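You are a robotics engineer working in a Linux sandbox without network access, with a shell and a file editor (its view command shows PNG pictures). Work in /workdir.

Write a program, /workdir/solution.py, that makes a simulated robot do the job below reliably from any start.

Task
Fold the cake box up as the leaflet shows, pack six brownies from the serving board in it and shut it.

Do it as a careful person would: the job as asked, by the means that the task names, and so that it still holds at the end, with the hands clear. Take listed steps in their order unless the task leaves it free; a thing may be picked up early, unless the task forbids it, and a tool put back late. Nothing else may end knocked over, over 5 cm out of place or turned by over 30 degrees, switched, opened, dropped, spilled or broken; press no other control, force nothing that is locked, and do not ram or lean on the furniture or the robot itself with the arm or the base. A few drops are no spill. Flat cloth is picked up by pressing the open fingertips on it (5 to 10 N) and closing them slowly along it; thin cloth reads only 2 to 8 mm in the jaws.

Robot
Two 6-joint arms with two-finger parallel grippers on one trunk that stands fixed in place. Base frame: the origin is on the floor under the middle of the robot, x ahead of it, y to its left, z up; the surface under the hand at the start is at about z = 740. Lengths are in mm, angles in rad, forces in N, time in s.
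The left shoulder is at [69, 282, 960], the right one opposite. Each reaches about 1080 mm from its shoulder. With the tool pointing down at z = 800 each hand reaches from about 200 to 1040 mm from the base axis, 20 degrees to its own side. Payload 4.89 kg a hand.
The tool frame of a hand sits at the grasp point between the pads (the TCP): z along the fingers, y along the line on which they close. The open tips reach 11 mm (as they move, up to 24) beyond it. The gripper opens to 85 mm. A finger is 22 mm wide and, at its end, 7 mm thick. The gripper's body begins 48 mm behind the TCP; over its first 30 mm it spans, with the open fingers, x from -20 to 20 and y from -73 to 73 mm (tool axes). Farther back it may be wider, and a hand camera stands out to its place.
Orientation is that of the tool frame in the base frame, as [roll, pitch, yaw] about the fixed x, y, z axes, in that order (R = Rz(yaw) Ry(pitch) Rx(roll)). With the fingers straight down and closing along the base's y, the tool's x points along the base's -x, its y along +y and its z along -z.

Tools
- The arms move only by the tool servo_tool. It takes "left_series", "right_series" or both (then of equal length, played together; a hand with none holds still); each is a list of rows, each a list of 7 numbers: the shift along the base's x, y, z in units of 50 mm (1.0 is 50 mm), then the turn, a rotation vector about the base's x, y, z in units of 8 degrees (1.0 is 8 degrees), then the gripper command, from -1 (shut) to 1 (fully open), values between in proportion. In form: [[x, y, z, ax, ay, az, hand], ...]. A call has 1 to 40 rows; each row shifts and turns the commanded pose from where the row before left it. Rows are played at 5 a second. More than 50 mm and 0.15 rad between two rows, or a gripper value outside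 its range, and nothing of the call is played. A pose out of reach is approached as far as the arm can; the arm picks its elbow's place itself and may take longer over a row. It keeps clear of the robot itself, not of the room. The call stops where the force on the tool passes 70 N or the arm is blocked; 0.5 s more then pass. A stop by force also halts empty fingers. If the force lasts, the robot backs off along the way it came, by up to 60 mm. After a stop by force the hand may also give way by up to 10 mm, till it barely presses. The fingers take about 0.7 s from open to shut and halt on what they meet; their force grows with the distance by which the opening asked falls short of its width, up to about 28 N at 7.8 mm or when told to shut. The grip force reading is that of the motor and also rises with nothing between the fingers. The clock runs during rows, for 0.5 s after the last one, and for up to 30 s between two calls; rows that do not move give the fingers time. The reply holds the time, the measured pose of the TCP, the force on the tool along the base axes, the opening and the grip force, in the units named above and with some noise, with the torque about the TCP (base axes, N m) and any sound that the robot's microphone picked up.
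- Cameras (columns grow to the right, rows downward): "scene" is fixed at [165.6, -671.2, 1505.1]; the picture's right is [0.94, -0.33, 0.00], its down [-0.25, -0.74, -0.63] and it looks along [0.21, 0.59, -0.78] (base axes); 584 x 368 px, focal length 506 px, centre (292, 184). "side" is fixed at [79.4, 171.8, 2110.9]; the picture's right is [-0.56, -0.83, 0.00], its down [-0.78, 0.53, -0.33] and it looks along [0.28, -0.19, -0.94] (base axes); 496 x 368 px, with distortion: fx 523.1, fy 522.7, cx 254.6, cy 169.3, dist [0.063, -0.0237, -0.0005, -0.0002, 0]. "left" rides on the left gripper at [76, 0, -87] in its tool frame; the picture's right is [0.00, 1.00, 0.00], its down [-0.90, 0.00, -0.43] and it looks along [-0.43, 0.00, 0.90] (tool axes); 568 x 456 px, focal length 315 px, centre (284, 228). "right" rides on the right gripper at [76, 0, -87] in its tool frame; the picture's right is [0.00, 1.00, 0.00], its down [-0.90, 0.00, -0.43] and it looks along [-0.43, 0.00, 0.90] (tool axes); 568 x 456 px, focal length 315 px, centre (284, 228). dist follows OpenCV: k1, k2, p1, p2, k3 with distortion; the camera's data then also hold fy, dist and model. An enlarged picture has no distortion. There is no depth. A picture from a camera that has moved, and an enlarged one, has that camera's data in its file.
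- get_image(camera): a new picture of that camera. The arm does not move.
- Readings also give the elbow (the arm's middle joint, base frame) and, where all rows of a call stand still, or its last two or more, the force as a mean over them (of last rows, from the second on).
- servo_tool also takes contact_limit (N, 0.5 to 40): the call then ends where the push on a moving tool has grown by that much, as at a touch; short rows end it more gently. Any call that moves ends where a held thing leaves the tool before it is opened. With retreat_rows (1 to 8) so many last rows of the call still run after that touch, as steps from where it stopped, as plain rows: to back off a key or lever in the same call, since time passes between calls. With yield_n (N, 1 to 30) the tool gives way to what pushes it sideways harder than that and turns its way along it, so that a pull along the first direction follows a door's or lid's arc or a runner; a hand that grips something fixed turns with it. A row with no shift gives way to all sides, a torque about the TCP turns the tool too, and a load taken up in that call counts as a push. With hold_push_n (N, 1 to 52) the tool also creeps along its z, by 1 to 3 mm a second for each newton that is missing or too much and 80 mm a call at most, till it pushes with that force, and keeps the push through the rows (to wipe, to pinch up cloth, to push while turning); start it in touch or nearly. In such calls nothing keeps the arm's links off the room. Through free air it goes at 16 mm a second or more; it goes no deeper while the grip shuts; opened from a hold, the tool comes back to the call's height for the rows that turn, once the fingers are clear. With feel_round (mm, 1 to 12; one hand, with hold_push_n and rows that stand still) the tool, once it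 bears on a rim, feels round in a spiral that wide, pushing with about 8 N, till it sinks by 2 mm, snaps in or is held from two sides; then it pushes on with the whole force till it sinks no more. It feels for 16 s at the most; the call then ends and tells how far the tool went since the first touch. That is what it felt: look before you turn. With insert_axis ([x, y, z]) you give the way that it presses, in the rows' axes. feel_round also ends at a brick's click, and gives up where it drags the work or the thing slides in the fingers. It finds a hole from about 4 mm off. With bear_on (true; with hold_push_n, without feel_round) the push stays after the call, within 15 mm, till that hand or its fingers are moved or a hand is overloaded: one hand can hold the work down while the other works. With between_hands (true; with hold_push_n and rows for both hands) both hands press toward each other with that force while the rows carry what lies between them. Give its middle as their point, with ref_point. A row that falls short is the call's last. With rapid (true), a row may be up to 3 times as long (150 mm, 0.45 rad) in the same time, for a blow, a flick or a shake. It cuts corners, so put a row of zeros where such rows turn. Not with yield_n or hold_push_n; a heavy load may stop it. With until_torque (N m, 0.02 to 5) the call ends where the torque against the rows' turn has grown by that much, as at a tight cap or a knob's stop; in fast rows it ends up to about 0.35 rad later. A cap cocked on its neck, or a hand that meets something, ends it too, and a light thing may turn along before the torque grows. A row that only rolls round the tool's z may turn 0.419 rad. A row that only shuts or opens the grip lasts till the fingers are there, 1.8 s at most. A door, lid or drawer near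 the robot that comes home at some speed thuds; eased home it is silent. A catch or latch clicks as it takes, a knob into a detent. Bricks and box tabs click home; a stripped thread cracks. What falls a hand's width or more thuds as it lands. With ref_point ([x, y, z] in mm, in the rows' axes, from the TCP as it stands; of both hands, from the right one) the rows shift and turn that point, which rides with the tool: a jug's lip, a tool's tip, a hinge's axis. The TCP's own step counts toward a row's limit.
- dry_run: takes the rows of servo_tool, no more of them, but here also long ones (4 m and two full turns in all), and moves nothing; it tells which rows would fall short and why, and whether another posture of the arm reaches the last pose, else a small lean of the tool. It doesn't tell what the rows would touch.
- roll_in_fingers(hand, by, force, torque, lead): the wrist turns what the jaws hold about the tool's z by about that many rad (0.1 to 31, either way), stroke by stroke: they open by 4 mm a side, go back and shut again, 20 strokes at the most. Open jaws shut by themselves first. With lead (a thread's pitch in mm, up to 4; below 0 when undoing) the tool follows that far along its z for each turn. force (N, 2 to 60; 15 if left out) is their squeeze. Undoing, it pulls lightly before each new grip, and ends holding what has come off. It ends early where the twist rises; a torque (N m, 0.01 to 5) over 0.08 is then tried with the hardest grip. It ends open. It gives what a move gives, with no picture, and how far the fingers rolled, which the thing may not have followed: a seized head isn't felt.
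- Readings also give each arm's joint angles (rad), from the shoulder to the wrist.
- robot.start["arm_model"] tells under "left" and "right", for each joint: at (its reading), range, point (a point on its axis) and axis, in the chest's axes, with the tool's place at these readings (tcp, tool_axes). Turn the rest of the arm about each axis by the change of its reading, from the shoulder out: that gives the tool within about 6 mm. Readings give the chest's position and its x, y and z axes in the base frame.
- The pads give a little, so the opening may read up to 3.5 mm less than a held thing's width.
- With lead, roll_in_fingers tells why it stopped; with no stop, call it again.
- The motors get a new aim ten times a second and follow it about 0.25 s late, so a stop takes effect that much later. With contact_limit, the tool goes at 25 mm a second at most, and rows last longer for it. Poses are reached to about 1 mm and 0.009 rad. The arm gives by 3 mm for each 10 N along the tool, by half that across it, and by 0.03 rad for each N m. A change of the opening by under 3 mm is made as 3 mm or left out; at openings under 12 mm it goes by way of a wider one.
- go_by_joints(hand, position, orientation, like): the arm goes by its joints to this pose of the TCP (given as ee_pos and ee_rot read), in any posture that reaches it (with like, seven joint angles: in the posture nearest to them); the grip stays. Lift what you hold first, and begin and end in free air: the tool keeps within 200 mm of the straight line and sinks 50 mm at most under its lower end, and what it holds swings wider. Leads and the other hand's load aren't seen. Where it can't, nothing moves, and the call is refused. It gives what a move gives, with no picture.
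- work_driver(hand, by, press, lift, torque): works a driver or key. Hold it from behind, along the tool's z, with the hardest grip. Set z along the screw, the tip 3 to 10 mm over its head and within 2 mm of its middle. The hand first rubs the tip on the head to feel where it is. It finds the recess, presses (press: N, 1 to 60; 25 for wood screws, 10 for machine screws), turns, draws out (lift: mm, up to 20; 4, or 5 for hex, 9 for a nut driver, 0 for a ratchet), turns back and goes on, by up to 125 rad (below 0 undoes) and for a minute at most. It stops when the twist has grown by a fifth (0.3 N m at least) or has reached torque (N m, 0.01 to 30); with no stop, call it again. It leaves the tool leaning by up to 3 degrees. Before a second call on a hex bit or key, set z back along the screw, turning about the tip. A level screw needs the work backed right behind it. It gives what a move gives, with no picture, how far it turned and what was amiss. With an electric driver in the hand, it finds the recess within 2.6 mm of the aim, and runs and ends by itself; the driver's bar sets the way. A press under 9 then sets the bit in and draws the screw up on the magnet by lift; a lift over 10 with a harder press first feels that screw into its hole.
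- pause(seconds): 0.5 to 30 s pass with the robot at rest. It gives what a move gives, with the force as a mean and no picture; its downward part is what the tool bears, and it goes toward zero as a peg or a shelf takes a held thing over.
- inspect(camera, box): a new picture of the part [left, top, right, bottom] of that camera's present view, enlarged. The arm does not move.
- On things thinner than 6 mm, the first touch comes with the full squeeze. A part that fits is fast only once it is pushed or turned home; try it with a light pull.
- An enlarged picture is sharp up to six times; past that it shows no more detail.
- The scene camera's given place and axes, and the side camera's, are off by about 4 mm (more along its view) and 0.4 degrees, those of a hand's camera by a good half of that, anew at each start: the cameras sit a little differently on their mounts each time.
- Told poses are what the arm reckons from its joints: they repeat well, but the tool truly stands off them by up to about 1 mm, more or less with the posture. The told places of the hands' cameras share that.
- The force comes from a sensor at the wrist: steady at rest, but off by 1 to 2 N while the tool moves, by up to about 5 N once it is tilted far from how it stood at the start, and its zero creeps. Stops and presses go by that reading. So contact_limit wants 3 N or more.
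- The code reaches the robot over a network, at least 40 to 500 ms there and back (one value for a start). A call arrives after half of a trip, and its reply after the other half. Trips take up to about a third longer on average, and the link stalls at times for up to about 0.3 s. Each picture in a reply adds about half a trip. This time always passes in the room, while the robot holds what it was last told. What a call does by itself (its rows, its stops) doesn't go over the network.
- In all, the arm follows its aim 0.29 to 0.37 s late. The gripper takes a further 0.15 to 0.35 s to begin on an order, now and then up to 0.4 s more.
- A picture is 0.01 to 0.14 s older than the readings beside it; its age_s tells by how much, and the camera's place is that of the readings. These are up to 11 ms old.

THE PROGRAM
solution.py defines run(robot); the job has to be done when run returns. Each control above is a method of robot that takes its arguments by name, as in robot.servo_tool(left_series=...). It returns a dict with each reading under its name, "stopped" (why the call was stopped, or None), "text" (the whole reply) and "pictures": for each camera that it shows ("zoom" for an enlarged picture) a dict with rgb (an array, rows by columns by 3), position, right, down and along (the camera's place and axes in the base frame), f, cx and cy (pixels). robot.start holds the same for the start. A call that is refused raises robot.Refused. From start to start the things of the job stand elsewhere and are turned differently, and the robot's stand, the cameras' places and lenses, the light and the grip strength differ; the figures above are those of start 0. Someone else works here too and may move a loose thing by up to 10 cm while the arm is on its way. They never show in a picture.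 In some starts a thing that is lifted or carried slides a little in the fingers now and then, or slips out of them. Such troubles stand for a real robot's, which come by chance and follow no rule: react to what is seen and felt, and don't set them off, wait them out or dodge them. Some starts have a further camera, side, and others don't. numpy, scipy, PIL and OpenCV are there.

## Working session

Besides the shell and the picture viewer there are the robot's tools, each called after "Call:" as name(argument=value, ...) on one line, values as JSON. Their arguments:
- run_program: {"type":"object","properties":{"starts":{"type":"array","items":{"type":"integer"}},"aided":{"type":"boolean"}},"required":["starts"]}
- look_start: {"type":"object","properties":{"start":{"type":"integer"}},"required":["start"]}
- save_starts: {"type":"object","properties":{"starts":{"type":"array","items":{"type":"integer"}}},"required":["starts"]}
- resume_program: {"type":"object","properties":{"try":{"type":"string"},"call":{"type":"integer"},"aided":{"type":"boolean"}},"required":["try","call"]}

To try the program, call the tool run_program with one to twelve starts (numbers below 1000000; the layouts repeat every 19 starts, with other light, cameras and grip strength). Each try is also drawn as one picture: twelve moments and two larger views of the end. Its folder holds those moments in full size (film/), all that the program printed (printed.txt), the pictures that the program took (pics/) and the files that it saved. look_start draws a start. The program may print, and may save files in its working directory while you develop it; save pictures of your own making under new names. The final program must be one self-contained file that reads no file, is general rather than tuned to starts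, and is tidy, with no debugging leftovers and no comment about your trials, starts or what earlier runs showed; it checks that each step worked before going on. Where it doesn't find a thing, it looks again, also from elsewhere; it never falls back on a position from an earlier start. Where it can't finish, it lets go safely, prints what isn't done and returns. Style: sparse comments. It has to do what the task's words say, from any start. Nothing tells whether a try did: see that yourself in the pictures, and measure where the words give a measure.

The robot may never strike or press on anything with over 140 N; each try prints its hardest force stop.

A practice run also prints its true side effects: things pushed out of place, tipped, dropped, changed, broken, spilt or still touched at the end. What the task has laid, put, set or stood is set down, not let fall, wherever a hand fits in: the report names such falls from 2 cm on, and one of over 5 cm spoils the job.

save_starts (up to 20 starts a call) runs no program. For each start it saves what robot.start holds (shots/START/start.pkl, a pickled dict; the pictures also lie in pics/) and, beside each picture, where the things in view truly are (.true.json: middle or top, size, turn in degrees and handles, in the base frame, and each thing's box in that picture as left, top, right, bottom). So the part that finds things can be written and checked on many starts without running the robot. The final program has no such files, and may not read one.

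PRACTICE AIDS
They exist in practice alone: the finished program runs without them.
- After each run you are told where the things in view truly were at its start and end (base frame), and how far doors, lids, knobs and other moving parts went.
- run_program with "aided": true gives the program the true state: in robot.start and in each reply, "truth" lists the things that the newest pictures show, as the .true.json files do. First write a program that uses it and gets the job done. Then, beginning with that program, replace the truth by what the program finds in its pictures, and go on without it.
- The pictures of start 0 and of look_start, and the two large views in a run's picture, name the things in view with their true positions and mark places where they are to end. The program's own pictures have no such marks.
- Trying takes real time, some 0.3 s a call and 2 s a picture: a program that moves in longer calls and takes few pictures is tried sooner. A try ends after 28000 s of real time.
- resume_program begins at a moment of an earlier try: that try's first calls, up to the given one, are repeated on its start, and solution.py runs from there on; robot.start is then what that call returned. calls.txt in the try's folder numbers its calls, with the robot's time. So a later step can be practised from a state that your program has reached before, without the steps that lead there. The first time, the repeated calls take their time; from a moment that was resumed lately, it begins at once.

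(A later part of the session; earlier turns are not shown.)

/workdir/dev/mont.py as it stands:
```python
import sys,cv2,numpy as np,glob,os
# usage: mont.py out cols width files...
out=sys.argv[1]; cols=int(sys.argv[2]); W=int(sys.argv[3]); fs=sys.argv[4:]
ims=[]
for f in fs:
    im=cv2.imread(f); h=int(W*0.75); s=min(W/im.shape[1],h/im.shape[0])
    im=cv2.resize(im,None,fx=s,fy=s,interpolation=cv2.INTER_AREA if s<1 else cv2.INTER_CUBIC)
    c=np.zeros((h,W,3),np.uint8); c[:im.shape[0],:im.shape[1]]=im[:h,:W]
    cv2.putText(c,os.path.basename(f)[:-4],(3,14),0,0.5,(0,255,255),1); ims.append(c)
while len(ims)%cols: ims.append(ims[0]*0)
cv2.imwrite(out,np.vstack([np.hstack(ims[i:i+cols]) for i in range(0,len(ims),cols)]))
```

Call:
run_program(starts=[300,301,302,303,304,305,306,307,308,309])

```text
start 300: the program ran to its end; ended at 1066 s after 474 calls; force stops 0; side effects: none; picture: runs/150_start300/film.png
truly, at the start (base frame, mm): cake box middle [693.0, 57.0, 742.0], turned 135.0 degrees; brownie middle [793.0, -106.0, 759.0], turned -131.0 degrees; cake box inside top [692.0, 56.0, 743.0], turned 135.0 degrees; brownie middle [695.0, -212.0, 759.0], turned -134.0 degrees; brownie middle [650.0, -267.0, 759.0], turned -130.0 degrees; brownie middle [741.0, -156.0, 759.0], turned -127.0 degrees; brownie middle [884.0, 6.0, 759.0], turned -129.0 degrees; brownie middle [839.0, -50.0, 759.0], turned -136.0 degrees; cake box right side middle [622.0, 129.0, 742.0], turned to -0.0 degrees (shut 90.0, open 0.0); cake box right front ear middle [699.0, 204.0, 742.0], turned to -0.0 degrees (shut 90.0, open 0.0); cake box left lid wing middle [608.0, -156.0, 741.0], turned to 0.0 degrees (shut 90.0, open 0.0); cake box front wall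 middle [769.0, 131.0, 742.0], turned to -0.0 degrees (shut 90.0, open 0.0); cake box right back ear middle [547.0, 55.0, 742.0], turned to 0.0 degrees (shut 90.0, open 0.0); cake box lid flap middle [476.0, -156.0, 741.0], turned to 0.0 degrees (shut 90.0, open 0.0); cake box wall top middle [785.0, 147.0, 742.0], turned to 0.0 degrees (shut 90.0, open 0.0); cake box inner wall middle [801.0, 163.0, 742.0], turned to 0.0 degrees (shut 90.0, open 0.0)
truly, at the end (base frame, mm): cake box middle [682.0, 73.0, 741.0], turned 141.0 degrees; brownie middle [665.0, 124.0, 754.0], turned -129.0 degrees; cake box inside top [681.0, 71.0, 743.0], turned 141.0 degrees; brownie middle [702.0, 95.0, 754.0], turned -130.0 degrees; brownie middle [737.0, 68.0, 754.0], turned -129.0 degrees; brownie middle [625.0, 81.0, 754.0], turned 141.0 degrees; brownie middle [663.0, 51.0, 754.0], turned -129.0 degrees; brownie middle [699.0, 21.0, 754.0], turned -129.0 degrees
truly, parts that move: cake box right side turns from 90 (shut) to 0 (open) degrees: -0 at the start, -0 to 146.7 on the way, 89 at the end; cake box right front ear turns from 90 (shut) to 0 (open) degrees: -0 at the start, -28 to 153.9 on the way, 89.5 at the end; cake box left lid wing turns from 90 (shut) to 0 (open) degrees: 0 at the start, 0 to 172 on the way, 92.5 at the end; cake box front wall turns from 90 (shut) to 0 (open) degrees: -0 at the start, -0.1 to 91.9 on the way, 89.3 at the end; cake box right back ear turns from 90 (shut) to 0 (open) degrees: 0 at the start, -28 to 158.2 on the way, 89.5 at the end; cake box lid flap turns from 90 (shut) to 0 (open) degrees: 0 at the start, 0 to 103 on the way, 85.8 at the end; cake box wall top turns from 90 (shut) to 0 (open) degrees: 0 at the start, -0.6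 to 103.9 on the way, 82.5 at the end; cake box inner wall turns from 90 (shut) to 0 (open) degrees: 0 at the start, -1.9 to 110 on the way, 96.3 at the end
The box is folded, packed with six brownies and shut.

start 301: the program ran to its end; ended at 1083 s after 428 calls; force stops 0; side effects: none; picture: runs/150_start301/film.png
truly, at the start (base frame, mm): cake box middle [670.0, 213.0, 742.0], turned -47.0 degrees; brownie middle [837.0, 91.0, 759.0], turned -138.0 degrees; cake box inside top [671.0, 214.0, 743.0], turned -47.0 degrees; brownie middle [639.0, -117.0, 759.0], turned -132.0 degrees; brownie middle [885.0, 145.0, 759.0], turned -131.0 degrees; brownie middle [687.0, -64.0, 759.0], turned -136.0 degrees; brownie middle [735.0, -10.0, 759.0], turned -129.0 degrees; brownie middle [789.0, 38.0, 759.0], turned -133.0 degrees; leaflet middle [885.0, -139.0, 873.0], turned -143.0 degrees; cake box left front ear middle [523.0, 213.0, 742.0], turned to -0.0 degrees (shut 90.0, open 0.0); cake box left side middle [601.0, 287.0, 742.0], turned to -0.0 degrees (shut 90.0, open 0.0); cake box front wall middle [593.0, 140.0, 742.0], turned to -0.0 degrees (shut 90.0, open 0.0); cake box wall top middle [576.0, 125.0, 742.0], turned to 0.0 degrees (shut 90.0, open 0.0); cake box inner wall middle [560.0, 109.0, 742.0], turned to 0.0 degrees (shut 90.0, open 0.0); serving board middle [763.0, 12.0, 744.0], turned -134.0 degrees; cake box right front ear middle [661.0, 66.0, 742.0], turned to -0.0 degrees (shut 90.0, open 0.0)
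truly, at the end (base frame, mm): cake box middle [605.0, 129.0, 741.0], turned -45.0 degrees; brownie middle [552.0, 141.0, 754.0], turned -135.0 degrees; cake box inside top [606.0, 130.0, 743.0], turned -45.0 degrees; brownie middle [584.0, 109.0, 754.0], turned -135.0 degrees; brownie middle [617.0, 76.0, 754.0], turned -134.0 degrees; brownie middle [594.0, 185.0, 754.0], turned -135.0 degrees; brownie middle [625.0, 151.0, 754.0], turned 135.0 degrees; brownie middle [658.0, 119.0, 754.0], turned -135.0 degrees; cake box left back ear middle [621.0, 230.0, 761.0], turned to 89.2 degrees (shut 90.0, open 0.0); cake box left lid wing middle [554.0, 186.0, 764.0], turned to 93.3 degrees (shut 90.0, open 0.0); cake box left side middle [547.0, 187.0, 761.0], turned to 89.2 degrees (shut 90.0, open 0.0)
truly, parts that move: cake box left front ear turns from 90 (shut) to 0 (open) degrees: -0 at the start, -41.5 to 155.2 on the way, 89.5 at the end; cake box left side turns from 90 (shut) to 0 (open) degrees: -0 at the start, -0 to 149.9 on the way, 89.2 at the end; cake box front wall turns from 90 (shut) to 0 (open) degrees: -0 at the start, -0 to 91.1 on the way, 89.2 at the end; cake box wall top turns from 90 (shut) to 0 (open) degrees: 0 at the start, 0 to 102 on the way, 91.5 at the end; cake box inner wall turns from 90 (shut) to 0 (open) degrees: 0 at the start, -1.5 to 101.4 on the way, 87.4 at the end; cake box right front ear turns from 90 (shut) to 0 (open) degrees: -0 at the start, -45.1 to 155 on the way, 89.5 at the end; cake box left back ear turns from 90 (shut) to 0 (open) degrees: 0 at the start, -41.5 to 158.1 on the way, 89.2 at the end; cake box back wall turns from 90 (shut) to 0 (open) degrees: -0.1 at the start, -0.3 to 90.6 on the way, 86.8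 at the end
The box is folded, packed with six brownies and shut.

start 302: the program ran to its end; ended at 989 s after 407 calls; force stops 0; side effects: none; picture: runs/150_start302/film.png
truly, at the start (base frame, mm): cake box middle [638.0, 193.0, 741.0], turned 146.0 degrees; brownie middle [771.0, 7.0, 759.0], turned -137.0 degrees; cake box inside top [637.0, 192.0, 743.0], turned 146.0 degrees; brownie middle [626.0, -152.0, 759.0], turned -135.0 degrees; brownie middle [818.0, 62.0, 759.0], turned -130.0 degrees; brownie middle [725.0, -48.0, 759.0], turned -132.0 degrees; brownie middle [672.0, -97.0, 759.0], turned -128.0 degrees; brownie middle [579.0, -207.0, 759.0], turned -131.0 degrees; cake box right side middle [554.0, 250.0, 741.0], turned to 0.0 degrees (shut 90.0, open 0.0); cake box right front ear middle [615.0, 339.0, 741.0], turned to 0.0 degrees (shut 90.0, open 0.0); cake box front wall middle [698.0, 281.0, 741.0], turned to -0.0 degrees (shut 90.0, open 0.0); leaflet middle [864.0, -167.0, 873.0], turned -131.0 degrees; cake box wall top middle [711.0, 300.0, 741.0], turned to 0.0 degrees (shut 90.0, open 0.0); serving board middle [700.0, -74.0, 744.0], turned -133.0 degrees; cake box inner wall middle [723.0, 319.0, 741.0], turned to 0.0 degrees (shut 90.0, open 0.0); cake box right back ear middle [495.0, 163.0, 741.0], turned to 0.0 degrees (shut 90.0, open 0.0)
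truly, at the end (base frame, mm): cake box middle [632.0, 145.0, 741.0], turned 139.0 degrees; brownie middle [616.0, 196.0, 754.0], turned -131.0 degrees; cake box inside top [631.0, 143.0, 743.0], turned 139.0 degrees; brownie middle [652.0, 166.0, 754.0], turned -131.0 degrees; brownie middle [686.0, 137.0, 754.0], turned -131.0 degrees; brownie middle [577.0, 148.0, 754.0], turned -131.0 degrees; brownie middle [610.0, 120.0, 754.0], turned -131.0 degrees; brownie middle [646.0, 90.0, 754.0], turned -131.0 degrees; cake box right front ear middle [643.0, 246.0, 761.0], turned to 89.5 degrees (shut 90.0, open 0.0); cake box right side middle [570.0, 198.0, 761.0], turned to 89.1 degrees (shut 90.0, open 0.0); cake box right lid wing middle [571.0, 191.0, 765.0], turned to 92.4 degrees (shut 90.0, open 0.0)
truly, parts that move: cake box right side turns from 90 (shut) to 0 (open) degrees: 0 at the start, 0 to 150 on the way, 89.1 at the end; cake box right front ear turns from 90 (shut) to 0 (open) degrees: 0 at the start, -41.5 to 157.9 on the way, 89.5 at the end; cake box front wall turns from 90 (shut) to 0 (open) degrees: -0 at the start, -0.1 to 90.9 on the way, 89.2 at the end; cake box wall top turns from 90 (shut) to 0 (open) degrees: 0 at the start, 0 to 101.5 on the way, 85.4 at the end; cake box inner wall turns from 90 (shut) to 0 (open) degrees: 0 at the start, -1.5 to 108.4 on the way, 93.6 at the end; cake box right back ear turns from 90 (shut) to 0 (open) degrees: 0 at the start, -41.5 to 154.8 on the way, 89.4 at the end; cake box left lid wing turns from 90 (shut) to 0 (open) degrees: 0 at the start, 0 to 172 on the way, 92.7 at the end; cake box lid flap turns from 90 (shut) to 0 (open) degrees: 0 at the start, 0 to 91.8 on the way, 85.4 at the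 end
The box is folded, packed with six brownies and shut.

start 303: the program ran to its end; ended at 1018 s after 408 calls; force stops 0; side effects: none; picture: runs/150_start303/film.png
truly, at the start (base frame, mm): cake box middle [719.0, 202.0, 742.0], turned 123.0 degrees; brownie middle [907.0, 145.0, 759.0], turned -133.0 degrees; cake box inside top [717.0, 201.0, 743.0], turned 123.0 degrees; brownie middle [650.0, -108.0, 759.0], turned -134.0 degrees; brownie middle [750.0, -4.0, 759.0], turned -131.0 degrees; brownie middle [857.0, 93.0, 759.0], turned -140.0 degrees; brownie middle [807.0, 41.0, 759.0], turned -135.0 degrees; brownie middle [700.0, -56.0, 759.0], turned -138.0 degrees; cake box right back ear middle [575.0, 229.0, 742.0], turned to 0.0 degrees (shut 90.0, open 0.0); cake box right side middle [664.0, 287.0, 742.0], turned to -0.0 degrees (shut 90.0, open 0.0); cake box back wall middle [630.0, 144.0, 742.0], turned to -0.1 degrees (shut 90.0, open 0.0); cake box right lid wing middle [493.0, 165.0, 742.0], turned to 0.0 degrees (shut 90.0, open 0.0); cake box lid middle [545.0, 89.0, 741.0], turned to 0.1 degrees (shut 90.0, open 0.0); cake box left lid wing middle [593.0, 11.0, 741.0], turned to 0.0 degrees (shut 90.0, open 0.0); cake box right front ear middle [754.0, 345.0, 742.0], turned to -0.0 degrees (shut 90.0, open 0.0); cake box left back ear middle [685.0, 60.0, 742.0], turned to -0.0 degrees (shut 90.0, open 0.0)
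truly, at the end (base frame, mm): cake box middle [655.0, 170.0, 741.0], turned 136.0 degrees; brownie middle [642.0, 222.0, 754.0], turned -134.0 degrees; cake box inside top [653.0, 169.0, 743.0], turned 136.0 degrees; brownie middle [674.0, 191.0, 754.0], turned -134.0 degrees; brownie middle [708.0, 159.0, 754.0], turned -133.0 degrees; brownie middle [599.0, 178.0, 754.0], turned -133.0 degrees; brownie middle [632.0, 146.0, 754.0], turned -134.0 degrees; brownie middle [666.0, 114.0, 754.0], turned -134.0 degrees; cake box right side middle [596.0, 227.0, 761.0], turned to 89.2 degrees (shut 90.0, open 0.0); cake box right lid wing middle [596.0, 219.0, 764.0], turned to 92.6 degrees (shut 90.0, open 0.0); cake box right front ear middle [671.0, 270.0, 761.0], turned to 89.5 degrees (shut 90.0, open 0.0)
truly, parts that move: cake box right back ear turns from 90 (shut) to 0 (open) degrees: 0 at the start, -54 to 156.1 on the way, 89.5 at the end; cake box right side turns from 90 (shut) to 0 (open) degrees: -0 at the start, -0 to 153.3 on the way, 89.2 at the end; cake box back wall turns from 90 (shut) to 0 (open) degrees: -0.1 at the start, -0.1 to 90.6 on the way, 86.9 at the end; cake box right lid wing turns from 90 (shut) to 0 (open) degrees: 0 at the start, 0 to 172 on the way, 92.6 at the end; cake box lid turns from 90 (shut) to 0 (open) degrees: 0.1 at the start, -0.6 to 94.2 on the way, 94.2 at the end; cake box left lid wing turns from 90 (shut) to 0 (open) degrees: 0 at the start, 0 to 172 on the way, 93.1 at the end; cake box right front ear turns from 90 (shut) to 0 (open) degrees: -0 at the start, -54 to 157.9 on the way, 89.5 at the end; cake box left back ear turns from 90 (shut) to 0 (open) degrees: -0 at the start, -26 to 153.4 on the way,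 89.5 at the end
The box is folded, packed with six brownies and shut.

start 304: the program ran to its end; ended at 982 s after 417 calls; force stops 0; side effects: none; picture: runs/150_start304/film.png
truly, at the start (base frame, mm): cake box middle [374.0, -56.0, 742.0], turned 175.0 degrees; brownie middle [551.0, 113.0, 759.0], turned -96.0 degrees; cake box inside top [373.0, -57.0, 743.0], turned 175.0 degrees; brownie middle [552.0, 41.0, 759.0], turned -91.0 degrees; brownie middle [551.0, 185.0, 759.0], turned -89.0 degrees; brownie middle [545.0, -175.0, 759.0], turned -90.0 degrees; brownie middle [544.0, -31.0, 759.0], turned -87.0 degrees; brownie middle [544.0, -103.0, 759.0], turned -94.0 degrees; fir tree middle [649.0, 438.0, 790.0], turned -90.0 degrees; snowman head middle [553.0, 413.0, 767.0], turned -90.0 degrees; fence panel middle [605.0, 438.0, 766.0], turned -90.0 degrees; snowman body middle [553.0, 463.0, 766.0], turned -90.0 degrees; candy stick middle [553.0, 511.0, 776.0], turned -90.0 degrees; slotted rack middle [565.0, 485.0, 750.0], turned -90.0 degrees; fir tree middle [649.0, 532.0, 790.0], turned -90.0 degrees; wafer roll middle [494.0, 485.0, 762.0], turned 0.0 degrees
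truly, at the end (base frame, mm): cake box middle [354.0, 63.0, 741.0], turned 180.0 degrees; brownie middle [308.0, 96.0, 754.0], turned -90.0 degrees; cake box inside top [354.0, 61.0, 743.0], turned 180.0 degrees; brownie middle [354.0, 96.0, 754.0], turned -91.0 degrees; brownie middle [400.0, 95.0, 754.0], turned -90.0 degrees; brownie middle [308.0, 33.0, 754.0], turned -91.0 degrees; brownie middle [354.0, 32.0, 754.0], turned -90.0 degrees; brownie middle [399.0, 32.0, 754.0], turned -90.0 degrees; snowman head middle [553.0, 413.0, 767.0], turned -90.0 degrees; cake box wall top middle [355.0, 146.0, 780.0], turned to 91.7 degrees (shut 90.0, open 0.0); cake box left front ear middle [412.0, 146.0, 761.0], turned to 89.5 degrees (shut 90.0, open 0.0); snowman body middle [553.0, 463.0, 766.0], turned -90.0 degrees; wafer roll middle [494.0, 485.0, 762.0], turned 0.0 degrees; cake box front wall middle [355.0, 150.0, 761.0], turned to 89.2 degrees (shut 90.0, open 0.0); cake box inner wall middle [355.0, 143.0, 761.0], turned to 87.2 degrees (shut 90.0, open 0.0); cake box lid flap middle [355.0, 138.0, 763.0], turned to 85.2 degrees (shut 90.0, open 0.0)
truly, parts that move: cake box left lid wing turns from 90 (shut) to 0 (open) degrees: 0 at the start, 0 to 172 on the way, 92.9 at the end; cake box left back ear turns from 90 (shut) to 0 (open) degrees: 0 at the start, -32.6 to 154 on the way, 89.2 at the end; cake box inner wall turns from 90 (shut) to 0 (open) degrees: 0 at the start, -1.5 to 107.7 on the way, 87.2 at the end; cake box wall top turns from 90 (shut) to 0 (open) degrees: 0 at the start, 0 to 99.7 on the way, 91.7 at the end; cake box front wall turns from 90 (shut) to 0 (open) degrees: -0 at the start, -0.1 to 91 on the way, 89.2 at the end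; cake box left front ear turns from 90 (shut) to 0 (open) degrees: -0 at the start, -32.7 to 152.7 on the way, 89.5 at the end; cake box right front ear turns from 90 (shut) to 0 (open) degrees: -0 at the start, -44.6 to 157.3 on the way, 89.5 at the end; cake box back wall turns from 90 (shut) to 0 (open) degrees: -0.1 at the start, -0.4 to 90.6 on the way, 86.8 at the end
The box is folded, packed with six brownies and shut.

start 305: the program ran to its end; ended at 970 s after 432 calls; force stops 0; side effects: none; picture: runs/150_start305/film.png
truly, at the start (base frame, mm): cake box middle [567.0, 21.0, 742.0], turned -50.0 degrees; brownie middle [810.0, 8.0, 759.0], turned -135.0 degrees; cake box inside top [569.0, 22.0, 743.0], turned -50.0 degrees; brownie middle [623.0, -212.0, 759.0], turned -129.0 degrees; brownie middle [854.0, 64.0, 759.0], turned -128.0 degrees; brownie middle [713.0, -99.0, 759.0], turned -126.0 degrees; brownie middle [765.0, -49.0, 759.0], turned -130.0 degrees; brownie middle [668.0, -156.0, 759.0], turned -133.0 degrees; leaflet middle [820.0, -332.0, 873.0], turned -131.0 degrees; cake box left lid wing middle [670.0, 225.0, 741.0], turned to 0.0 degrees (shut 90.0, open 0.0); cake box left back ear middle [584.0, 166.0, 742.0], turned to 0.0 degrees (shut 90.0, open 0.0); cake box lid middle [727.0, 153.0, 741.0], turned to 0.1 degrees (shut 90.0, open 0.0); cake box lid flap middle [801.0, 215.0, 741.0], turned to 0.0 degrees (shut 90.0, open 0.0); cake box back wall middle [649.0, 89.0, 742.0], turned to -0.1 degrees (shut 90.0, open 0.0); cake box left side middle [503.0, 99.0, 742.0], turned to -0.0 degrees (shut 90.0, open 0.0); cake box right front ear middle [549.0, -125.0, 742.0], turned to -0.0 degrees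 (shut 90.0, open 0.0)
truly, at the end (base frame, mm): cake box middle [591.0, 50.0, 741.0], turned -42.0 degrees; brownie middle [537.0, 61.0, 754.0], turned -133.0 degrees; cake box inside top [592.0, 52.0, 743.0], turned -42.0 degrees; brownie middle [572.0, 29.0, 754.0], turned 138.0 degrees; brownie middle [604.0, -3.0, 754.0], turned -132.0 degrees; brownie middle [578.0, 105.0, 754.0], turned -132.0 degrees; brownie middle [612.0, 73.0, 754.0], turned -133.0 degrees; brownie middle [647.0, 41.0, 754.0], turned -133.0 degrees; cake box left back ear middle [603.0, 152.0, 761.0], turned to 89.5 degrees (shut 90.0, open 0.0); leaflet middle [820.0, -332.0, 873.0], turned -131.0 degrees; cake box left lid wing middle [538.0, 105.0, 765.0], turned to 92.3 degrees (shut 90.0, open 0.0); cake box left side middle [530.0, 106.0, 761.0], turned to 89.0 degrees (shut 90.0, open 0.0)
truly, parts that move: cake box left lid wing turns from 90 (shut) to 0 (open) degrees: 0 at the start, 0 to 172 on the way, 92.3 at the end; cake box left back ear turns from 90 (shut) to 0 (open) degrees: 0 at the start, -36.2 to 158.5 on the way, 89.5 at the end; cake box lid turns from 90 (shut) to 0 (open) degrees: 0.1 at the start, -0.6 to 93.6 on the way, 93.6 at the end; cake box lid flap turns from 90 (shut) to 0 (open) degrees: 0 at the start, 0 to 111.5 on the way, 85.7 at the end; cake box back wall turns from 90 (shut) to 0 (open) degrees: -0.1 at the start, -0.2 to 90.6 on the way, 86.9 at the end; cake box left side turns from 90 (shut) to 0 (open) degrees: -0 at the start, -0 to 148.8 on the way, 89 at the end; cake box right front ear turns from 90 (shut) to 0 (open) degrees: -0 at the start, -68.8 to 155.6 on the way, 89.5 at the end; cake box right side turns from 90 (shut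) to 0 (open) degrees: -0 at the start, -0 to 157.6 on the way, 89 at the end
The box is folded, packed with six brownies and shut.

start 306: the program ran to its end; ended at 1110 s after 417 calls; force stops 0; side effects: none; picture: runs/150_start306/film.png
truly, at the start (base frame, mm): cake box middle [568.0, 36.0, 741.0], turned 102.0 degrees; brownie middle [892.0, 58.0, 759.0], turned -134.0 degrees; cake box inside top [566.0, 36.0, 743.0], turned 102.0 degrees; brownie middle [791.0, -45.0, 759.0], turned -136.0 degrees; brownie middle [842.0, 7.0, 759.0], turned -141.0 degrees; brownie middle [734.0, -89.0, 759.0], turned -132.0 degrees; brownie middle [632.0, -191.0, 759.0], turned -135.0 degrees; brownie middle [683.0, -140.0, 759.0], turned -139.0 degrees; cake box right side middle [547.0, 136.0, 741.0], turned to 0.0 degrees (shut 90.0, open 0.0); cake box right front ear middle [652.0, 157.0, 741.0], turned to 0.0 degrees (shut 90.0, open 0.0); cake box right back ear middle [444.0, 114.0, 741.0], turned to 0.0 degrees (shut 90.0, open 0.0); cake box front wall middle [672.0, 58.0, 741.0], turned to -0.0 degrees (shut 90.0, open 0.0); cake box wall top middle [694.0, 63.0, 741.0], turned to -0.0 degrees (shut 90.0, open 0.0); cake box inner wall middle [716.0, 67.0, 741.0], turned to -0.0 degrees (shut 90.0, open 0.0); cake box back wall middle [464.0, 15.0, 741.0], turned to -0.0 degrees (shut 90.0, open 0.0); cake box right lid wing middle [344.0, 84.0, 741.0], turned to 0.0 degrees (shut 90.0, open 0.0)
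truly, at the end (base frame, mm): cake box middle [656.0, 97.0, 741.0], turned 134.0 degrees; brownie middle [646.0, 151.0, 754.0], turned -136.0 degrees; cake box inside top [655.0, 95.0, 743.0], turned 134.0 degrees; brownie middle [678.0, 117.0, 754.0], turned -136.0 degrees; brownie middle [710.0, 85.0, 754.0], turned -136.0 degrees; brownie middle [602.0, 108.0, 754.0], turned -136.0 degrees; brownie middle [635.0, 75.0, 754.0], turned -136.0 degrees; brownie middle [667.0, 43.0, 754.0], turned -136.0 degrees
truly, parts that move: cake box right side turns from 90 (shut) to 0 (open) degrees: 0 at the start, 0 to 157.1 on the way, 89.3 at the end; cake box right front ear turns from 90 (shut) to 0 (open) degrees: 0 at the start, -67 to 159.4 on the way, 89.5 at the end; cake box right back ear turns from 90 (shut) to 0 (open) degrees: 0 at the start, -67 to 157.8 on the way, 89.2 at the end; cake box front wall turns from 90 (shut) to 0 (open) degrees: -0 at the start, -0 to 90.8 on the way, 89.2 at the end; cake box wall top turns from 90 (shut) to 0 (open) degrees: -0 at the start, -0 to 101.8 on the way, 92.4 at the end; cake box inner wall turns from 90 (shut) to 0 (open) degrees: -0 at the start, -3.1 to 111.5 on the way, 86.6 at the end; cake box back wall turns from 90 (shut) to 0 (open) degrees: -0 at the start, -0.3 to 90.6 on the way, 86.9 at the end; cake box right lid wing turns from 90 (shut) to 0 (open) degrees: 0 at the start, 0 to 172 on the way, 93 at the end
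The box is folded, packed with six brownies and shut.

start 307: the program ran to its end; ended at 1015 s after 428 calls; force stops 0; side effects: none; picture: runs/150_start307/film.png
truly, at the start (base frame, mm): cake box middle [659.0, 134.0, 741.0], turned 113.0 degrees; brownie middle [728.0, -92.0, 759.0], turned -136.0 degrees; cake box inside top [658.0, 133.0, 743.0], turned 113.0 degrees; brownie middle [671.0, -136.0, 759.0], turned -132.0 degrees; brownie middle [779.0, -40.0, 759.0], turned -141.0 degrees; brownie middle [569.0, -238.0, 759.0], turned -135.0 degrees; brownie middle [620.0, -187.0, 759.0], turned -139.0 degrees; brownie middle [830.0, 11.0, 759.0], turned -134.0 degrees; cake box right side middle [620.0, 227.0, 741.0], turned to 0.0 degrees (shut 90.0, open 0.0); cake box right back ear middle [523.0, 186.0, 741.0], turned to 0.0 degrees (shut 90.0, open 0.0); leaflet middle [879.0, -260.0, 873.0], turned -141.0 degrees; cake box right front ear middle [719.0, 269.0, 741.0], turned to 0.0 degrees (shut 90.0, open 0.0); cake box back wall middle [562.0, 93.0, 741.0], turned to -0.0 degrees (shut 90.0, open 0.0); serving board middle [701.0, -115.0, 744.0], turned -137.0 degrees; cake box front wall middle [757.0, 175.0, 741.0], turned to -0.0 degrees (shut 90.0, open 0.0); cake box right lid wing middle [430.0, 137.0, 741.0], turned to 0.0 degrees (shut 90.0, open 0.0)
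truly, at the end (base frame, mm): cake box middle [652.0, 108.0, 741.0], turned 134.0 degrees; brownie middle [642.0, 162.0, 754.0], turned -136.0 degrees; cake box inside top [651.0, 107.0, 743.0], turned 134.0 degrees; brownie middle [674.0, 129.0, 754.0], turned -136.0 degrees; brownie middle [706.0, 98.0, 754.0], turned -136.0 degrees; brownie middle [597.0, 119.0, 754.0], turned 135.0 degrees; brownie middle [630.0, 86.0, 754.0], turned -136.0 degrees; brownie middle [663.0, 53.0, 754.0], turned -135.0 degrees; cake box right side middle [595.0, 167.0, 761.0], turned to 89.2 degrees (shut 90.0, open 0.0)
truly, parts that move: cake box right side turns from 90 (shut) to 0 (open) degrees: 0 at the start, 0 to 151.2 on the way, 89.2 at the end; cake box right back ear turns from 90 (shut) to 0 (open) degrees: 0 at the start, -46.3 to 153.4 on the way, 89.2 at the end; cake box right front ear turns from 90 (shut) to 0 (open) degrees: 0 at the start, -46.3 to 159.4 on the way, 89.5 at the end; cake box back wall turns from 90 (shut) to 0 (open) degrees: -0 at the start, -0.1 to 90.6 on the way, 86.8 at the end; cake box front wall turns from 90 (shut) to 0 (open) degrees: -0 at the start, -0.1 to 90.6 on the way, 89.2 at the end; cake box right lid wing turns from 90 (shut) to 0 (open) degrees: 0 at the start, 0 to 172 on the way, 92.5 at the end; cake box left lid wing turns from 90 (shut) to 0 (open) degrees: 0 at the start, 0 to 172 on the way, 92.7 at the end; cake box left back ear turns from 90 (shut) to 0 (open) degrees: 0 at the start, -27.3 to 158.7 on the way, 89.2 at the end
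The box is folded, packed with six brownies and shut.

start 308: the program ran to its end; ended at 543 s after 209 calls; force stops 0; side effects: none; picture: runs/150_start308/film.png
truly, at the start (base frame, mm): cake box middle [506.0, -78.0, 741.0], turned 174.0 degrees; brownie middle [724.0, 91.0, 759.0], turned -87.0 degrees; cake box inside top [506.0, -79.0, 743.0], turned 174.0 degrees; brownie middle [760.0, -195.0, 759.0], turned -81.0 degrees; brownie middle [735.0, 20.0, 759.0], turned -82.0 degrees; brownie middle [713.0, 162.0, 759.0], turned -80.0 degrees; brownie middle [738.0, -52.0, 759.0], turned -78.0 degrees; brownie middle [749.0, -124.0, 759.0], turned -85.0 degrees; snowman head middle [753.0, 413.0, 767.0], turned -90.0 degrees; cake box left back ear middle [596.0, -192.0, 741.0], turned to 0.0 degrees (shut 90.0, open 0.0); cake box left lid wing middle [577.0, -295.0, 741.0], turned to 0.0 degrees (shut 90.0, open 0.0); snowman body middle [753.0, 463.0, 766.0], turned -90.0 degrees; wafer roll middle [695.0, 485.0, 762.0], turned 0.0 degrees; cake box back wall middle [496.0, -183.0, 741.0], turned to -0.0 degrees (shut 90.0, open 0.0); cake box left side middle [607.0, -87.0, 741.0], turned to 0.0 degrees (shut 90.0, open 0.0); cake box lid middle [486.0, -284.0, 741.0], turned to 0.0 degrees (shut 90.0, open 0.0)
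truly, at the end (base frame, mm): cake box middle [537.0, 4.0, 741.0], turned -171.0 degrees; brownie middle [724.0, 91.0, 759.0], turned -87.0 degrees; cake box inside top [538.0, 2.0, 743.0], turned -171.0 degrees; brownie middle [760.0, -195.0, 759.0], turned -81.0 degrees; brownie middle [735.0, 20.0, 759.0], turned -82.0 degrees; brownie middle [713.0, 162.0, 759.0], turned -80.0 degrees; brownie middle [738.0, -52.0, 759.0], turned -78.0 degrees; brownie middle [749.0, -124.0, 759.0], turned -85.0 degrees; cake box inner wall middle [519.0, 117.0, 782.0], turned to 61.8 degrees (shut 90.0, open 0.0); cake box right back ear middle [491.0, -92.0, 763.0], turned to 80.1 degrees (shut 90.0, open 0.0); cake box left back ear middle [612.0, -73.0, 763.0], turned to 79.2 degrees (shut 90.0, open 0.0); cake box right front ear middle [465.0, 79.0, 763.0], turned to 82.1 degrees (shut 90.0, open 0.0); cake box left front ear middle [582.0, 100.0, 763.0], turned to 79.1 degrees (shut 90.0, open 0.0); cake box wall top middle [518.0, 125.0, 762.0], turned to 31.9 degrees (shut 90.0, open 0.0); cake box back wall middle [554.0, -101.0, 745.0], turned to 10.1 degrees (shut 90.0, open 0.0); cake box front wall middle [521.0, 106.0, 750.0], turned to 26.8 degrees (shut 90.0, open 0.0)
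truly, parts that move: cake box left back ear turns from 90 (shut) to 0 (open) degrees: 0 at the start, -44 to 154.6 on the way, 79.2 at the end; cake box left lid wing turns from 90 (shut) to 0 (open) degrees: 0 at the start, 0 to 0.1 on the way, 0.1 at the end; cake box back wall turns from 90 (shut) to 0 (open) degrees: -0 at the start, -0.2 to 23.2 on the way, 10.1 at the end; cake box left side turns from 90 (shut) to 0 (open) degrees: 0 at the start, 0 to 150.8 on the way, 84.8 at the end; cake box lid turns from 90 (shut) to 0 (open) degrees: 0 at the start, -0.6 to 0.2 on the way, -0.6 at the end; cake box lid flap turns from 90 (shut) to 0 (open) degrees: 0 at the start, 0 to 0 on the way, -0 at the end; cake box right lid wing turns from 90 (shut) to 0 (open) degrees: 0 at the start, 0 to 0 on the way, 0 at the end; cake box right back ear turns from 90 (shut) to 0 (open) degrees: 0 at the start, -38.8 to 156.1 on the way, 80.1 at the end
Stopped, as the tabs did not click into their slots. Not done: rolling the front wall, folding the back wall, folding the lid's wings and flap, packing the brownies, shutting the box.

start 309: the program ran to its end; ended at 1003 s after 419 calls; force stops 0; side effects: none; picture: runs/150_start309/film.png
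truly, at the start (base frame, mm): cake box middle [694.0, 187.0, 741.0], turned 137.0 degrees; brownie middle [669.0, -123.0, 759.0], turned -137.0 degrees; cake box inside top [693.0, 186.0, 743.0], turned 137.0 degrees; brownie middle [821.0, 31.0, 759.0], turned -139.0 degrees; brownie middle [869.0, 84.0, 759.0], turned -132.0 degrees; brownie middle [620.0, -176.0, 759.0], turned -133.0 degrees; brownie middle [717.0, -69.0, 759.0], turned -130.0 degrees; brownie middle [772.0, -22.0, 759.0], turned -134.0 degrees; leaflet middle [877.0, -206.0, 873.0], turned -147.0 degrees; cake box right side middle [619.0, 256.0, 741.0], turned to 0.0 degrees (shut 90.0, open 0.0); cake box right back ear middle [548.0, 178.0, 741.0], turned to 0.0 degrees (shut 90.0, open 0.0); cake box right front ear middle [692.0, 335.0, 741.0], turned to 0.0 degrees (shut 90.0, open 0.0); cake box back wall middle [622.0, 109.0, 741.0], turned to -0.0 degrees (shut 90.0, open 0.0); cake box left lid wing middle [620.0, -29.0, 741.0], turned to 0.0 degrees (shut 90.0, open 0.0); serving board middle [746.0, -47.0, 744.0], turned -135.0 degrees; cake box right lid wing middle [484.0, 95.0, 741.0], turned to 0.0 degrees (shut 90.0, open 0.0)
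truly, at the end (base frame, mm): cake box middle [643.0, 128.0, 741.0], turned 137.0 degrees; brownie middle [630.0, 182.0, 754.0], turned -132.0 degrees; cake box inside top [642.0, 127.0, 743.0], turned 137.0 degrees; brownie middle [663.0, 150.0, 754.0], turned -133.0 degrees; brownie middle [697.0, 119.0, 754.0], turned -133.0 degrees; brownie middle [589.0, 136.0, 754.0], turned -133.0 degrees; brownie middle [624.0, 105.0, 754.0], turned -133.0 degrees; brownie middle [656.0, 76.0, 754.0], turned -132.0 degrees; cake box right front ear middle [657.0, 228.0, 761.0], turned to 89.5 degrees (shut 90.0, open 0.0); cake box right side middle [582.0, 183.0, 761.0], turned to 89.2 degrees (shut 90.0, open 0.0); cake box right lid wing middle [583.0, 176.0, 764.0], turned to 92.3 degrees (shut 90.0, open 0.0)
truly, parts that move: cake box right side turns from 90 (shut) to 0 (open) degrees: 0 at the start, 0 to 149.8 on the way, 89.2 at the end; cake box right back ear turns from 90 (shut) to 0 (open) degrees: 0 at the start, -40.4 to 154.3 on the way, 89.3 at the end; cake box right front ear turns from 90 (shut) to 0 (open) degrees: 0 at the start, -40.4 to 155.4 on the way, 89.5 at the end; cake box back wall turns from 90 (shut) to 0 (open) degrees: -0 at the start, -0.1 to 90.6 on the way, 86.8 at the end; cake box left lid wing turns from 90 (shut) to 0 (open) degrees: 0 at the start, 0 to 172 on the way, 92.7 at the end; cake box right lid wing turns from 90 (shut) to 0 (open) degrees: 0 at the start, 0 to 172 on the way, 92.3 at the end; cake box lid flap turns from 90 (shut) to 0 (open) degrees: 0 at the start, 0 to 102.8 on the way, 85.2 at the end; light switch rocker turns from -7 (shut) to 7 (open) degrees: 7 at the start, 7 to 7 on the way, 7 at the end
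The box is folded, packed with six brownies and shut.
```

View /workdir/runs/150_start308/film.png

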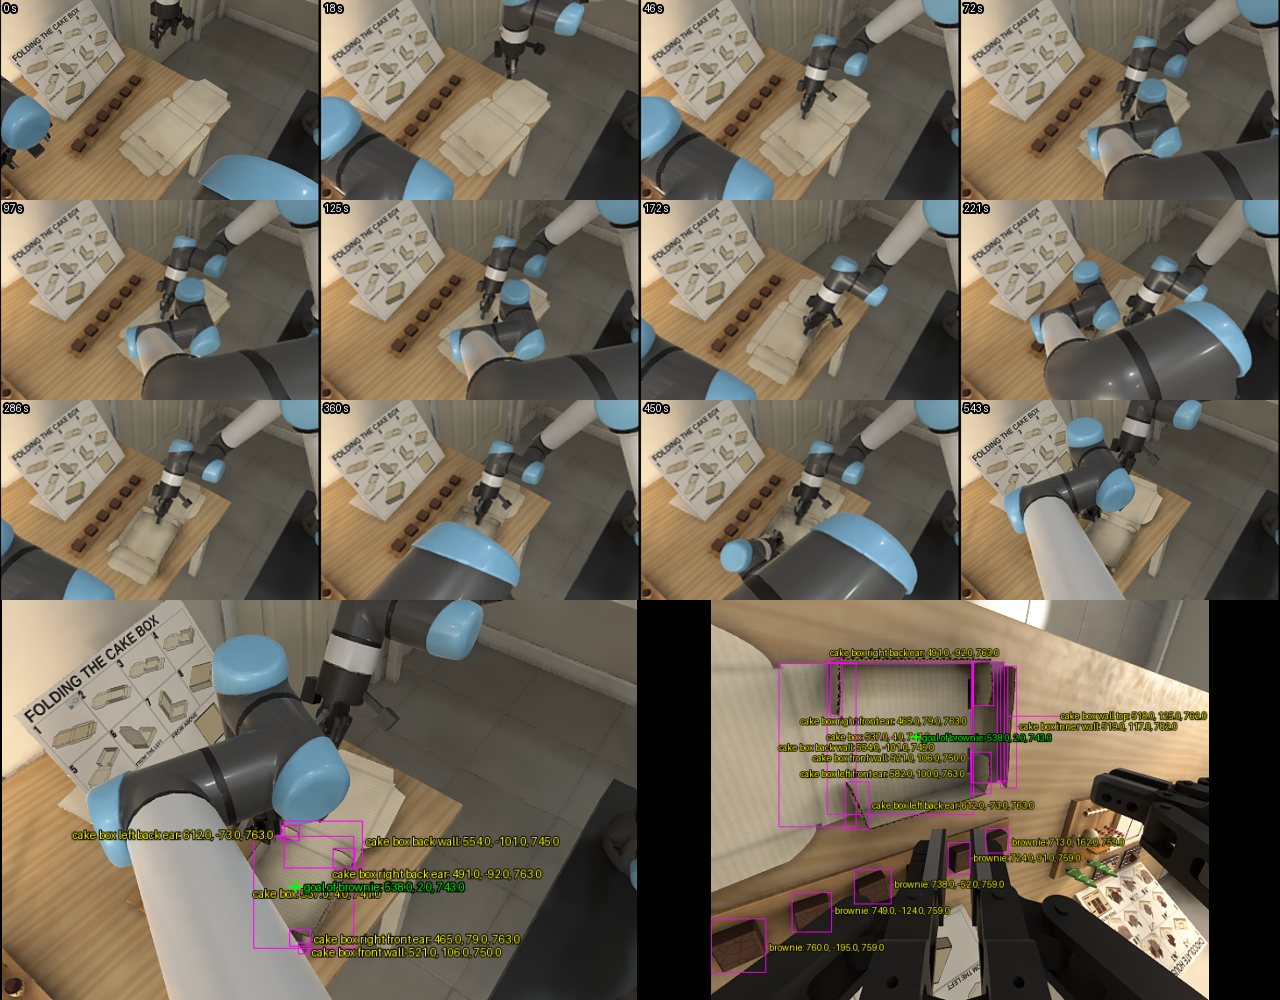

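```bash
cd /workdir; ls runs/150_start308/pics/*.png runs/150_start308/film; sed -n 135,215p runs/150_start308/calls.txt | cut -c1-200
```

```text
runs/150_start308/pics/000_left.png
runs/150_start308/pics/000_right.png
runs/150_start308/pics/000_scene.png
runs/150_start308/pics/000_side.png
runs/150_start308/pics/004_scene.png
runs/150_start308/pics/005_left.png
runs/150_start308/pics/006_right.png
runs/150_start308/pics/012_right.png
runs/150_start308/pics/015_right.png
runs/150_start308/pics/017_right.png
runs/150_start308/pics/021_left.png
runs/150_start308/pics/024_left.png
runs/150_start308/pics/026_left.png
runs/150_start308/pics/036_left.png
runs/150_start308/pics/050_left.png
runs/150_start308/pics/075_left.png
runs/150_start308/pics/080_left.png
runs/150_start308/pics/090_left.png
runs/150_start308/pics/099_left.png
runs/150_start308/pics/121_left.png
runs/150_start308/pics/130_right.png
runs/150_start308/pics/142_right.png
runs/150_start308/pics/151_left.png
runs/150_start308/pics/167_left.png

runs/150_start308/film:
00_0s.png
01_18s.png
02_46s.png
03_72s.png
04_97s.png
05_125s.png
06_172s.png
07_221s.png
08_286s.png
09_360s.png
10_450s.png
11_543s.png
135 338.8 s servo_tool
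136 340.3 s servo_tool
137 348.9 s servo_tool
138 350.1 s servo_tool
139 353.4 s servo_tool
140 356.0 s servo_tool
141 360.3 s servo_tool
142 364.2 s servo_tool
143 369.2 s servo_tool
144 373.3 s servo_tool
145 378.1 s servo_tool
146 381.2 s servo_tool
147 385.3 s servo_tool
148 387.3 s servo_tool
149 389.0 s servo_tool
150 391.2 s servo_tool
151 397.1 s servo_tool
152 399.9 s servo_tool
153 401.6 s servo_tool
154 403.4 s servo_tool
155 405.2 s servo_tool
156 407.1 s servo_tool
157 410.3 s servo_tool
158 413.0 s servo_tool
159 415.5 s servo_tool
160 417.3 s servo_tool
161 419.4 s servo_tool
162 421.2 s servo_tool
163 427.2 s servo_tool
164 428.7 s servo_tool
165 430.3 s servo_tool
166 433.9 s servo_tool
167 435.5 s servo_tool
168 437.8 s servo_tool
169 443.6 s servo_tool
170 446.4 s servo_tool
171 448.1 s servo_tool
172 449.9 s servo_tool
173 451.8 s servo_tool
174 453.6 s servo_tool
175 456.9 s servo_tool
176 458.9 s servo_tool
177 460.6 s servo_tool
178 462.5 s servo_tool
179 465.2 s servo_tool
180 467.1 s servo_tool
181 473.0 s servo_tool
182 475.0 s servo_tool
183 476.7 s servo_tool
184 480.1 s servo_tool
185 481.6 s servo_tool
186 483.8 s servo_tool
187 489.7 s servo_tool
188 492.5 s servo_tool
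189 494.1 s servo_tool
190 496.0 s servo_tool
191 497.8 s servo_tool
192 499.7 s servo_tool
193 503.6 s servo_tool
194 505.8 s servo_tool
195 507.8 s servo_tool
196 509.7 s servo_tool
197 511.5 s servo_tool
198 513.3 s servo_tool
199 519.7 s servo_tool
200 521.7 s servo_tool
201 523.4 s servo_tool
202 526.8 s servo_tool
203 528.4 s servo_tool
204 530.7 s servo_tool
205 533.0 s servo_tool
206 534.6 s servo_tool
207 536.5 s servo_tool
208 537.4 s servo_tool
209 542.6 s servo_tool
```

```bash
cd /workdir && python dev/mont.py /tmp/m.png 2 700 runs/150_start308/pics/151_left.png runs/150_start308/pics/167_left.png runs/150_start308/film/10_450s.png runs/150_start308/film/11_543s.png; grep -n get_image runs/150_start308/calls.txt | tail -4; cat /tmp/b.py; cat dev/mk.py; cat dev/dbg.py; cat dev/mkstate.py; cat /tmp/x.py
```

```text
101:101 247.4 s get_image
111:111 274.7 s get_image
119:119 292.7 s get_image
133:133 332.9 s get_image
import pickle,json,sys
s=pickle.load(open('/workdir/shots/%s/start.pkl'%sys.argv[1],'rb'))
arm=json.loads(json.dumps(s['arm_model'],default=lambda a:a.tolist()))
open('/workdir/solution.py','w').write(open('/workdir/dev/p1.py').read()+open('/workdir/dev/p2.py').read()+'\nARM=%r\n'%arm+open('/tmp/x.py').read())
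"""mk.py last [run first] [extra.py]: build solution.py with harness"""
import sys,json,glob
a=sys.argv[1:]; at=[int(x[1:]) for x in a if x[0]=='@']; a=[x for x in a if x[0]!='@']; extra=[x for x in a if x.endswith('.py')]; a=[x for x in a if x not in extra]
last=int(a[0]); R=None; first=0
if len(a)>1:
    d=glob.glob("/workdir/runs/%03d_start%s"%(int(a[1].split(":")[0]),(a[1].split(":")+["*"])[1]))[0]; first=int(a[2]); R=json.load(open(glob.glob(d+'/**/state.json',recursive=True)[0]))[a[2]]; print(d.split('/')[-1],'call',R['call'])
if at: R['call']=at[0]; R['aim']=None
src=''.join(open('/workdir/dev/'+f).read() for f in ['p1.py','p2.py','dbg.py']+extra)+'\nFIRST,LAST,RESUME=%r,%r,%r\n'%(first,last,R)
compile(src,'s','exec'); open('/workdir/solution.py','w').write(src)


# ---- harness
np.set_printoptions(precision=1,suppress=True,linewidth=220)
import builtins
LOGF=open('log.txt','w')
def print(*a):
    builtins.print(*a,file=LOGF,flush=True)
    if VERBOSE or str(a[0])[:4] in('FAIL','LAST'): builtins.print(*a)
VERBOSE=False
SH={'left':'L','right':'R','side':'s','front':'f','back':'b','ear':'e','wall':'w','top':'top','inner':'in','lid':'lid','wing':'wg','flap':'flap'}
class Spy:
    def __init__(s,robot,n): s.r=robot; s.n=n; s.start=dict(robot.start); s.Refused=robot.Refused; s.T={}; s.now={}; s.br=[]; s.note(robot.start); s.maxf=0
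    def note(s,r):
        t=r.get('truth')
        if t:
            s.now={o['name']:o for o in t}; s.T.update(s.now); s.br=[o for o in t if o['name']=='brownie']
        s.last=r; s.t=r.get('time',s.__dict__.get('t',0))
    def __getattr__(s,k):
        def f(**a):
            r=getattr(s.r,k)(**a); s.n+=1; s.note(r)
            if r.get('stopped') and 'as much as was asked' not in r['stopped']: print('  STOP',s.n,r['stopped'][:110])
            for h in re.findall(r'heard:.*',r.get('text','')): print('  ',s.n,h[:60])
            return r
        return f
    def angles(s): return ' '.join('%s=%.0f'%(''.join(SH[w] for w in k[9:].split()),v['now']) for k,v in sorted(s.now.items()) if 'now' in v and 'cake' in k and abs(v['now'])>.5)
    def err(s,F):
        b=s.T.get('cake box')
        if not b: return ''
        c=np.array([*b['centre'][:2],740.]); d=F.from_base(c)[:2]+[0,86.6*(cos(b['tilt'])-1)]
        return '%s %.1f'%(d,wrap(b['yaw']+90-F.heading))
def after(cls,name,fn):
    old=getattr(cls,name)
    def new(self,*a,**k):
        r=old(self,*a,**k); fn(self,r,*a); return r
    setattr(cls,name,new)
after(Job,'locate',lambda j,r,h,e,*y:print('  loc',j.robot.n,h.name[0],j.robot.err(j.box),'f%.0f'%firmness(e,find_edges(r,j.box,e,2)[0]),j.robot.angles()))
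after(Job,'calibrate',lambda j,r,h,y:print('  cal',h.name[0],h.camera_error[:3],np.degrees(h.camera_error[3:])*10,j.robot.err(j.box)))
after(Job,'fold_panel',lambda j,r,*a:print('  panel',j.robot.n,r,j.robot.angles()))
after(Job,'fold_ear',lambda j,r,*a:print('  ear',j.robot.n,j.robot.angles()))
def fr(F): return (round(float(F.origin[0]),2),round(float(F.origin[1]),2),round(float(F.heading),2),int(F.side))
def state(j): return dict(box=fr(j.box),board=fr(j.board),headroom=j.headroom,err=[np.round(h.camera_error,5).tolist() for h in j.hands],hues=[np.round(h.wood_hues,3).tolist() for h in j.hands],aim=[[np.round(h.aim[0],2).tolist(),np.round(Rotation.from_matrix(h.aim[1]).as_rotvec(),5).tolist(),round(float(h.aim[2]),1)] for h in j.hands])
def run(robot):
    import traceback,json
    spy=Spy(robot,RESUME['call'] if RESUME else 0)
    if RESUME: spy.start.update(spy.pause(seconds=0.5)); spy.start['arm_model']=RESUME['arm']
    j=Job(spy)
    if RESUME:
        j.box,j.board,j.headroom=Frame(*RESUME['box']),Frame(*RESUME['board']),RESUME['headroom']
        j.front,j.rear=j.hands if j.box.side>0 else j.hands[::-1]
        for h,e in zip(j.hands,RESUME['err']): h.camera_error=np.array(e)
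        for h,e in zip(j.hands,RESUME.get('hues',[])): h.wood_hues=e
        for h,a in zip(j.hands,RESUME['aim'] or []): h.aim=(np.array(a[0]),rotation(a[1]),a[2])
    S={}
    try:
        for k,(name,step) in enumerate(j.steps()):
            if FIRST<=k<=LAST:
                step(); print('LAST' if k==LAST else 'DONE',k,name,'call',spy.n,'t%.0f'%spy.t,spy.angles()); S[k+1]=dict(state(j),call=spy.n,arm=spy.start['arm_model'])
    except Exception as e:
        print('FAIL',repr(e),'call',spy.n,spy.angles(),[(f.name,f.lineno) for f in traceback.extract_tb(e.__traceback__) if f.name not in('new','run')])
    json.dump(S,open('state.json','w'))
"""mkstate.py rundir call rim_picture: rebuild the program's state of a clean run from its pictures"""
import sys,json,glob,pickle,os
exec(open('p1.py').read()+open('p2.py').read())
np.set_printoptions(precision=2,suppress=True)
d,call,rim=sys.argv[1],int(sys.argv[2]),sys.argv[3]
start=pickle.load(open('../shots/%s/start.pkl'%d.split('start')[-1],'rb'))
hues={'left':[],'right':[],'scene':[]}; err={k:np.zeros(6) for k in hues}
def load(path):
    j=json.load(open(path[:-4]+'.json')); j={k:(np.array(v) if isinstance(v,list) else v) for k,v in j.items()}; j['rgb']=cv2.imread(path)[...,::-1]
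    n=path[:-4].split('_')[-1]; v=View(j,err[n],hues[n] if n!='scene' else ()); hues[n]=v.wood_hues; return v
fs=[f for f in sorted(glob.glob(d+'/pics/*.png')) if '/000_' not in f]
views=[load(f) for f in fs[:3]]
score,blank=search(views,BLANK,Frame(600,0,90),420,range(0,360,3))
br=[b.origin for v in views for b in find_brownies(v) if np.linalg.norm(b.origin-blank.origin)<500]
box=Frame(*blank.origin[:2],blank.heading,-np.sign(blank.from_base(np.median(br,0))[0]))
for k in (3,6):
    n=fs[k][:-4].split('_')[-1]; vs=[load(f) for f in fs[k:k+3]]
    box=fit(vs[:1],box,BLANK)[0]; box,err[n],_=fit(vs,box,BLANK,calibrate=True); print(n,err[n][:3],err[n][3:]*1000,box.origin,box.heading)
for f in fs[9:]:
    v=load(f)
    if rim in f: break
box=Frame(*map(float,sys.argv[4:7]),box.side)
box=fit([v],box,RIM)[0]; print('rim',box.origin,box.heading)
fr=lambda F:[float(F.origin[0]),float(F.origin[1]),float(F.heading),int(F.side)]
S=dict(box=fr(box),board=fr(box.shifted(-194,0)),headroom=170,err=[err[n].tolist() for n in('left','right')],hues=[np.round(hues[n],3).tolist() for n in('left','right')],aim=None,call=call,arm=start['arm_model'])
json.dump({'7':S},open(d+'/state.json','w'),default=lambda a:a.tolist())

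def run(robot):
    np.set_printoptions(precision=1,suppress=True,linewidth=200)
    S=dict(robot.start); S.update(robot.pause(seconds=0.5)); S['arm_model']=ARM
    class R: start=S
    j=Job(R); flag=[]
    class Rb:
        def __getattr__(s,k):
            def f(**a):
                r=getattr(robot,k)(**a)
                if r.get('stopped'): flag.append(1)
                return r
            return f
    for h in j.hands: h.robot=Rb()
    h=min(j.hands,key=lambda h:h.read('ee_pos')[2]); h.aim=(*h.measured(),52)
    T=[t for t in robot.get_image(camera='scene')['truth']+robot.get_image(camera=h.name)['truth'] if t['name']=='brownie' and t['centre'][2]>757]
    T=sorted({tuple(t['centre']):t for t in T}.values(),key=lambda t:np.linalg.norm(t['centre']-h.tip()))
    y0=h.aim[1][:,1]; side=np.sign(np.cross(h.aim[1][:,0],y0)[2])*-1
    P={'A':lambda c:[(c+8.1,c+4.9,c+1.7,c-1.5)],'B':lambda c:[c+1.7,c-1.5],'C':lambda c:[c+3.1,c,c-3.1],'D':lambda c:[c+1.0,c-2.1],'E':lambda c:[c-4],'F':lambda c:[c-1.7],'G':lambda c:[(c+5.6,c+2.4,c-.8,c-4)]}
    for t,name in zip(T,PROT):
        F=Frame(*t['centre'][:2],bearing(y0)+wrap(t['yaw']-bearing(y0),90),1)
        cam=F.axes.T@h.aim[1][:,0]; cam=np.cross(np.round(cam),UP)
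        at=lambda w,z=13:F.pose([0,0,z],w,camera=cam)
        h.move(h.aim,rest=3); h.move(h.offset(UP*50,52),at(52,63)); h.move(at(52),step=8,rest=1)
        c=38; out=[]
        for k in range(N):
            flag.clear()
            for w in P[name](c): h.move(*map(at,np.atleast_1d(w)),rest=4)
            g=[h.read('grasp_force')]
            for _ in range(2): h.wait(); g.append(h.read('grasp_force'))
            w=h.read('gripper_width'); dent=np.mean(g)<.3 and w<c-1.1
            out.append('%d/%d%s%s'%(round(10*(c-w)),round(10*np.median(g)),'!'*len(flag),'D'*int(dent)))
            if dent: c=float(w)
            h.move(at(52),rest=2+k%3)
            if c<37: break
        print(name,'c',c,' '.join(out))
    h.move(h.offset(UP*50))
PROT='F';N=90
```

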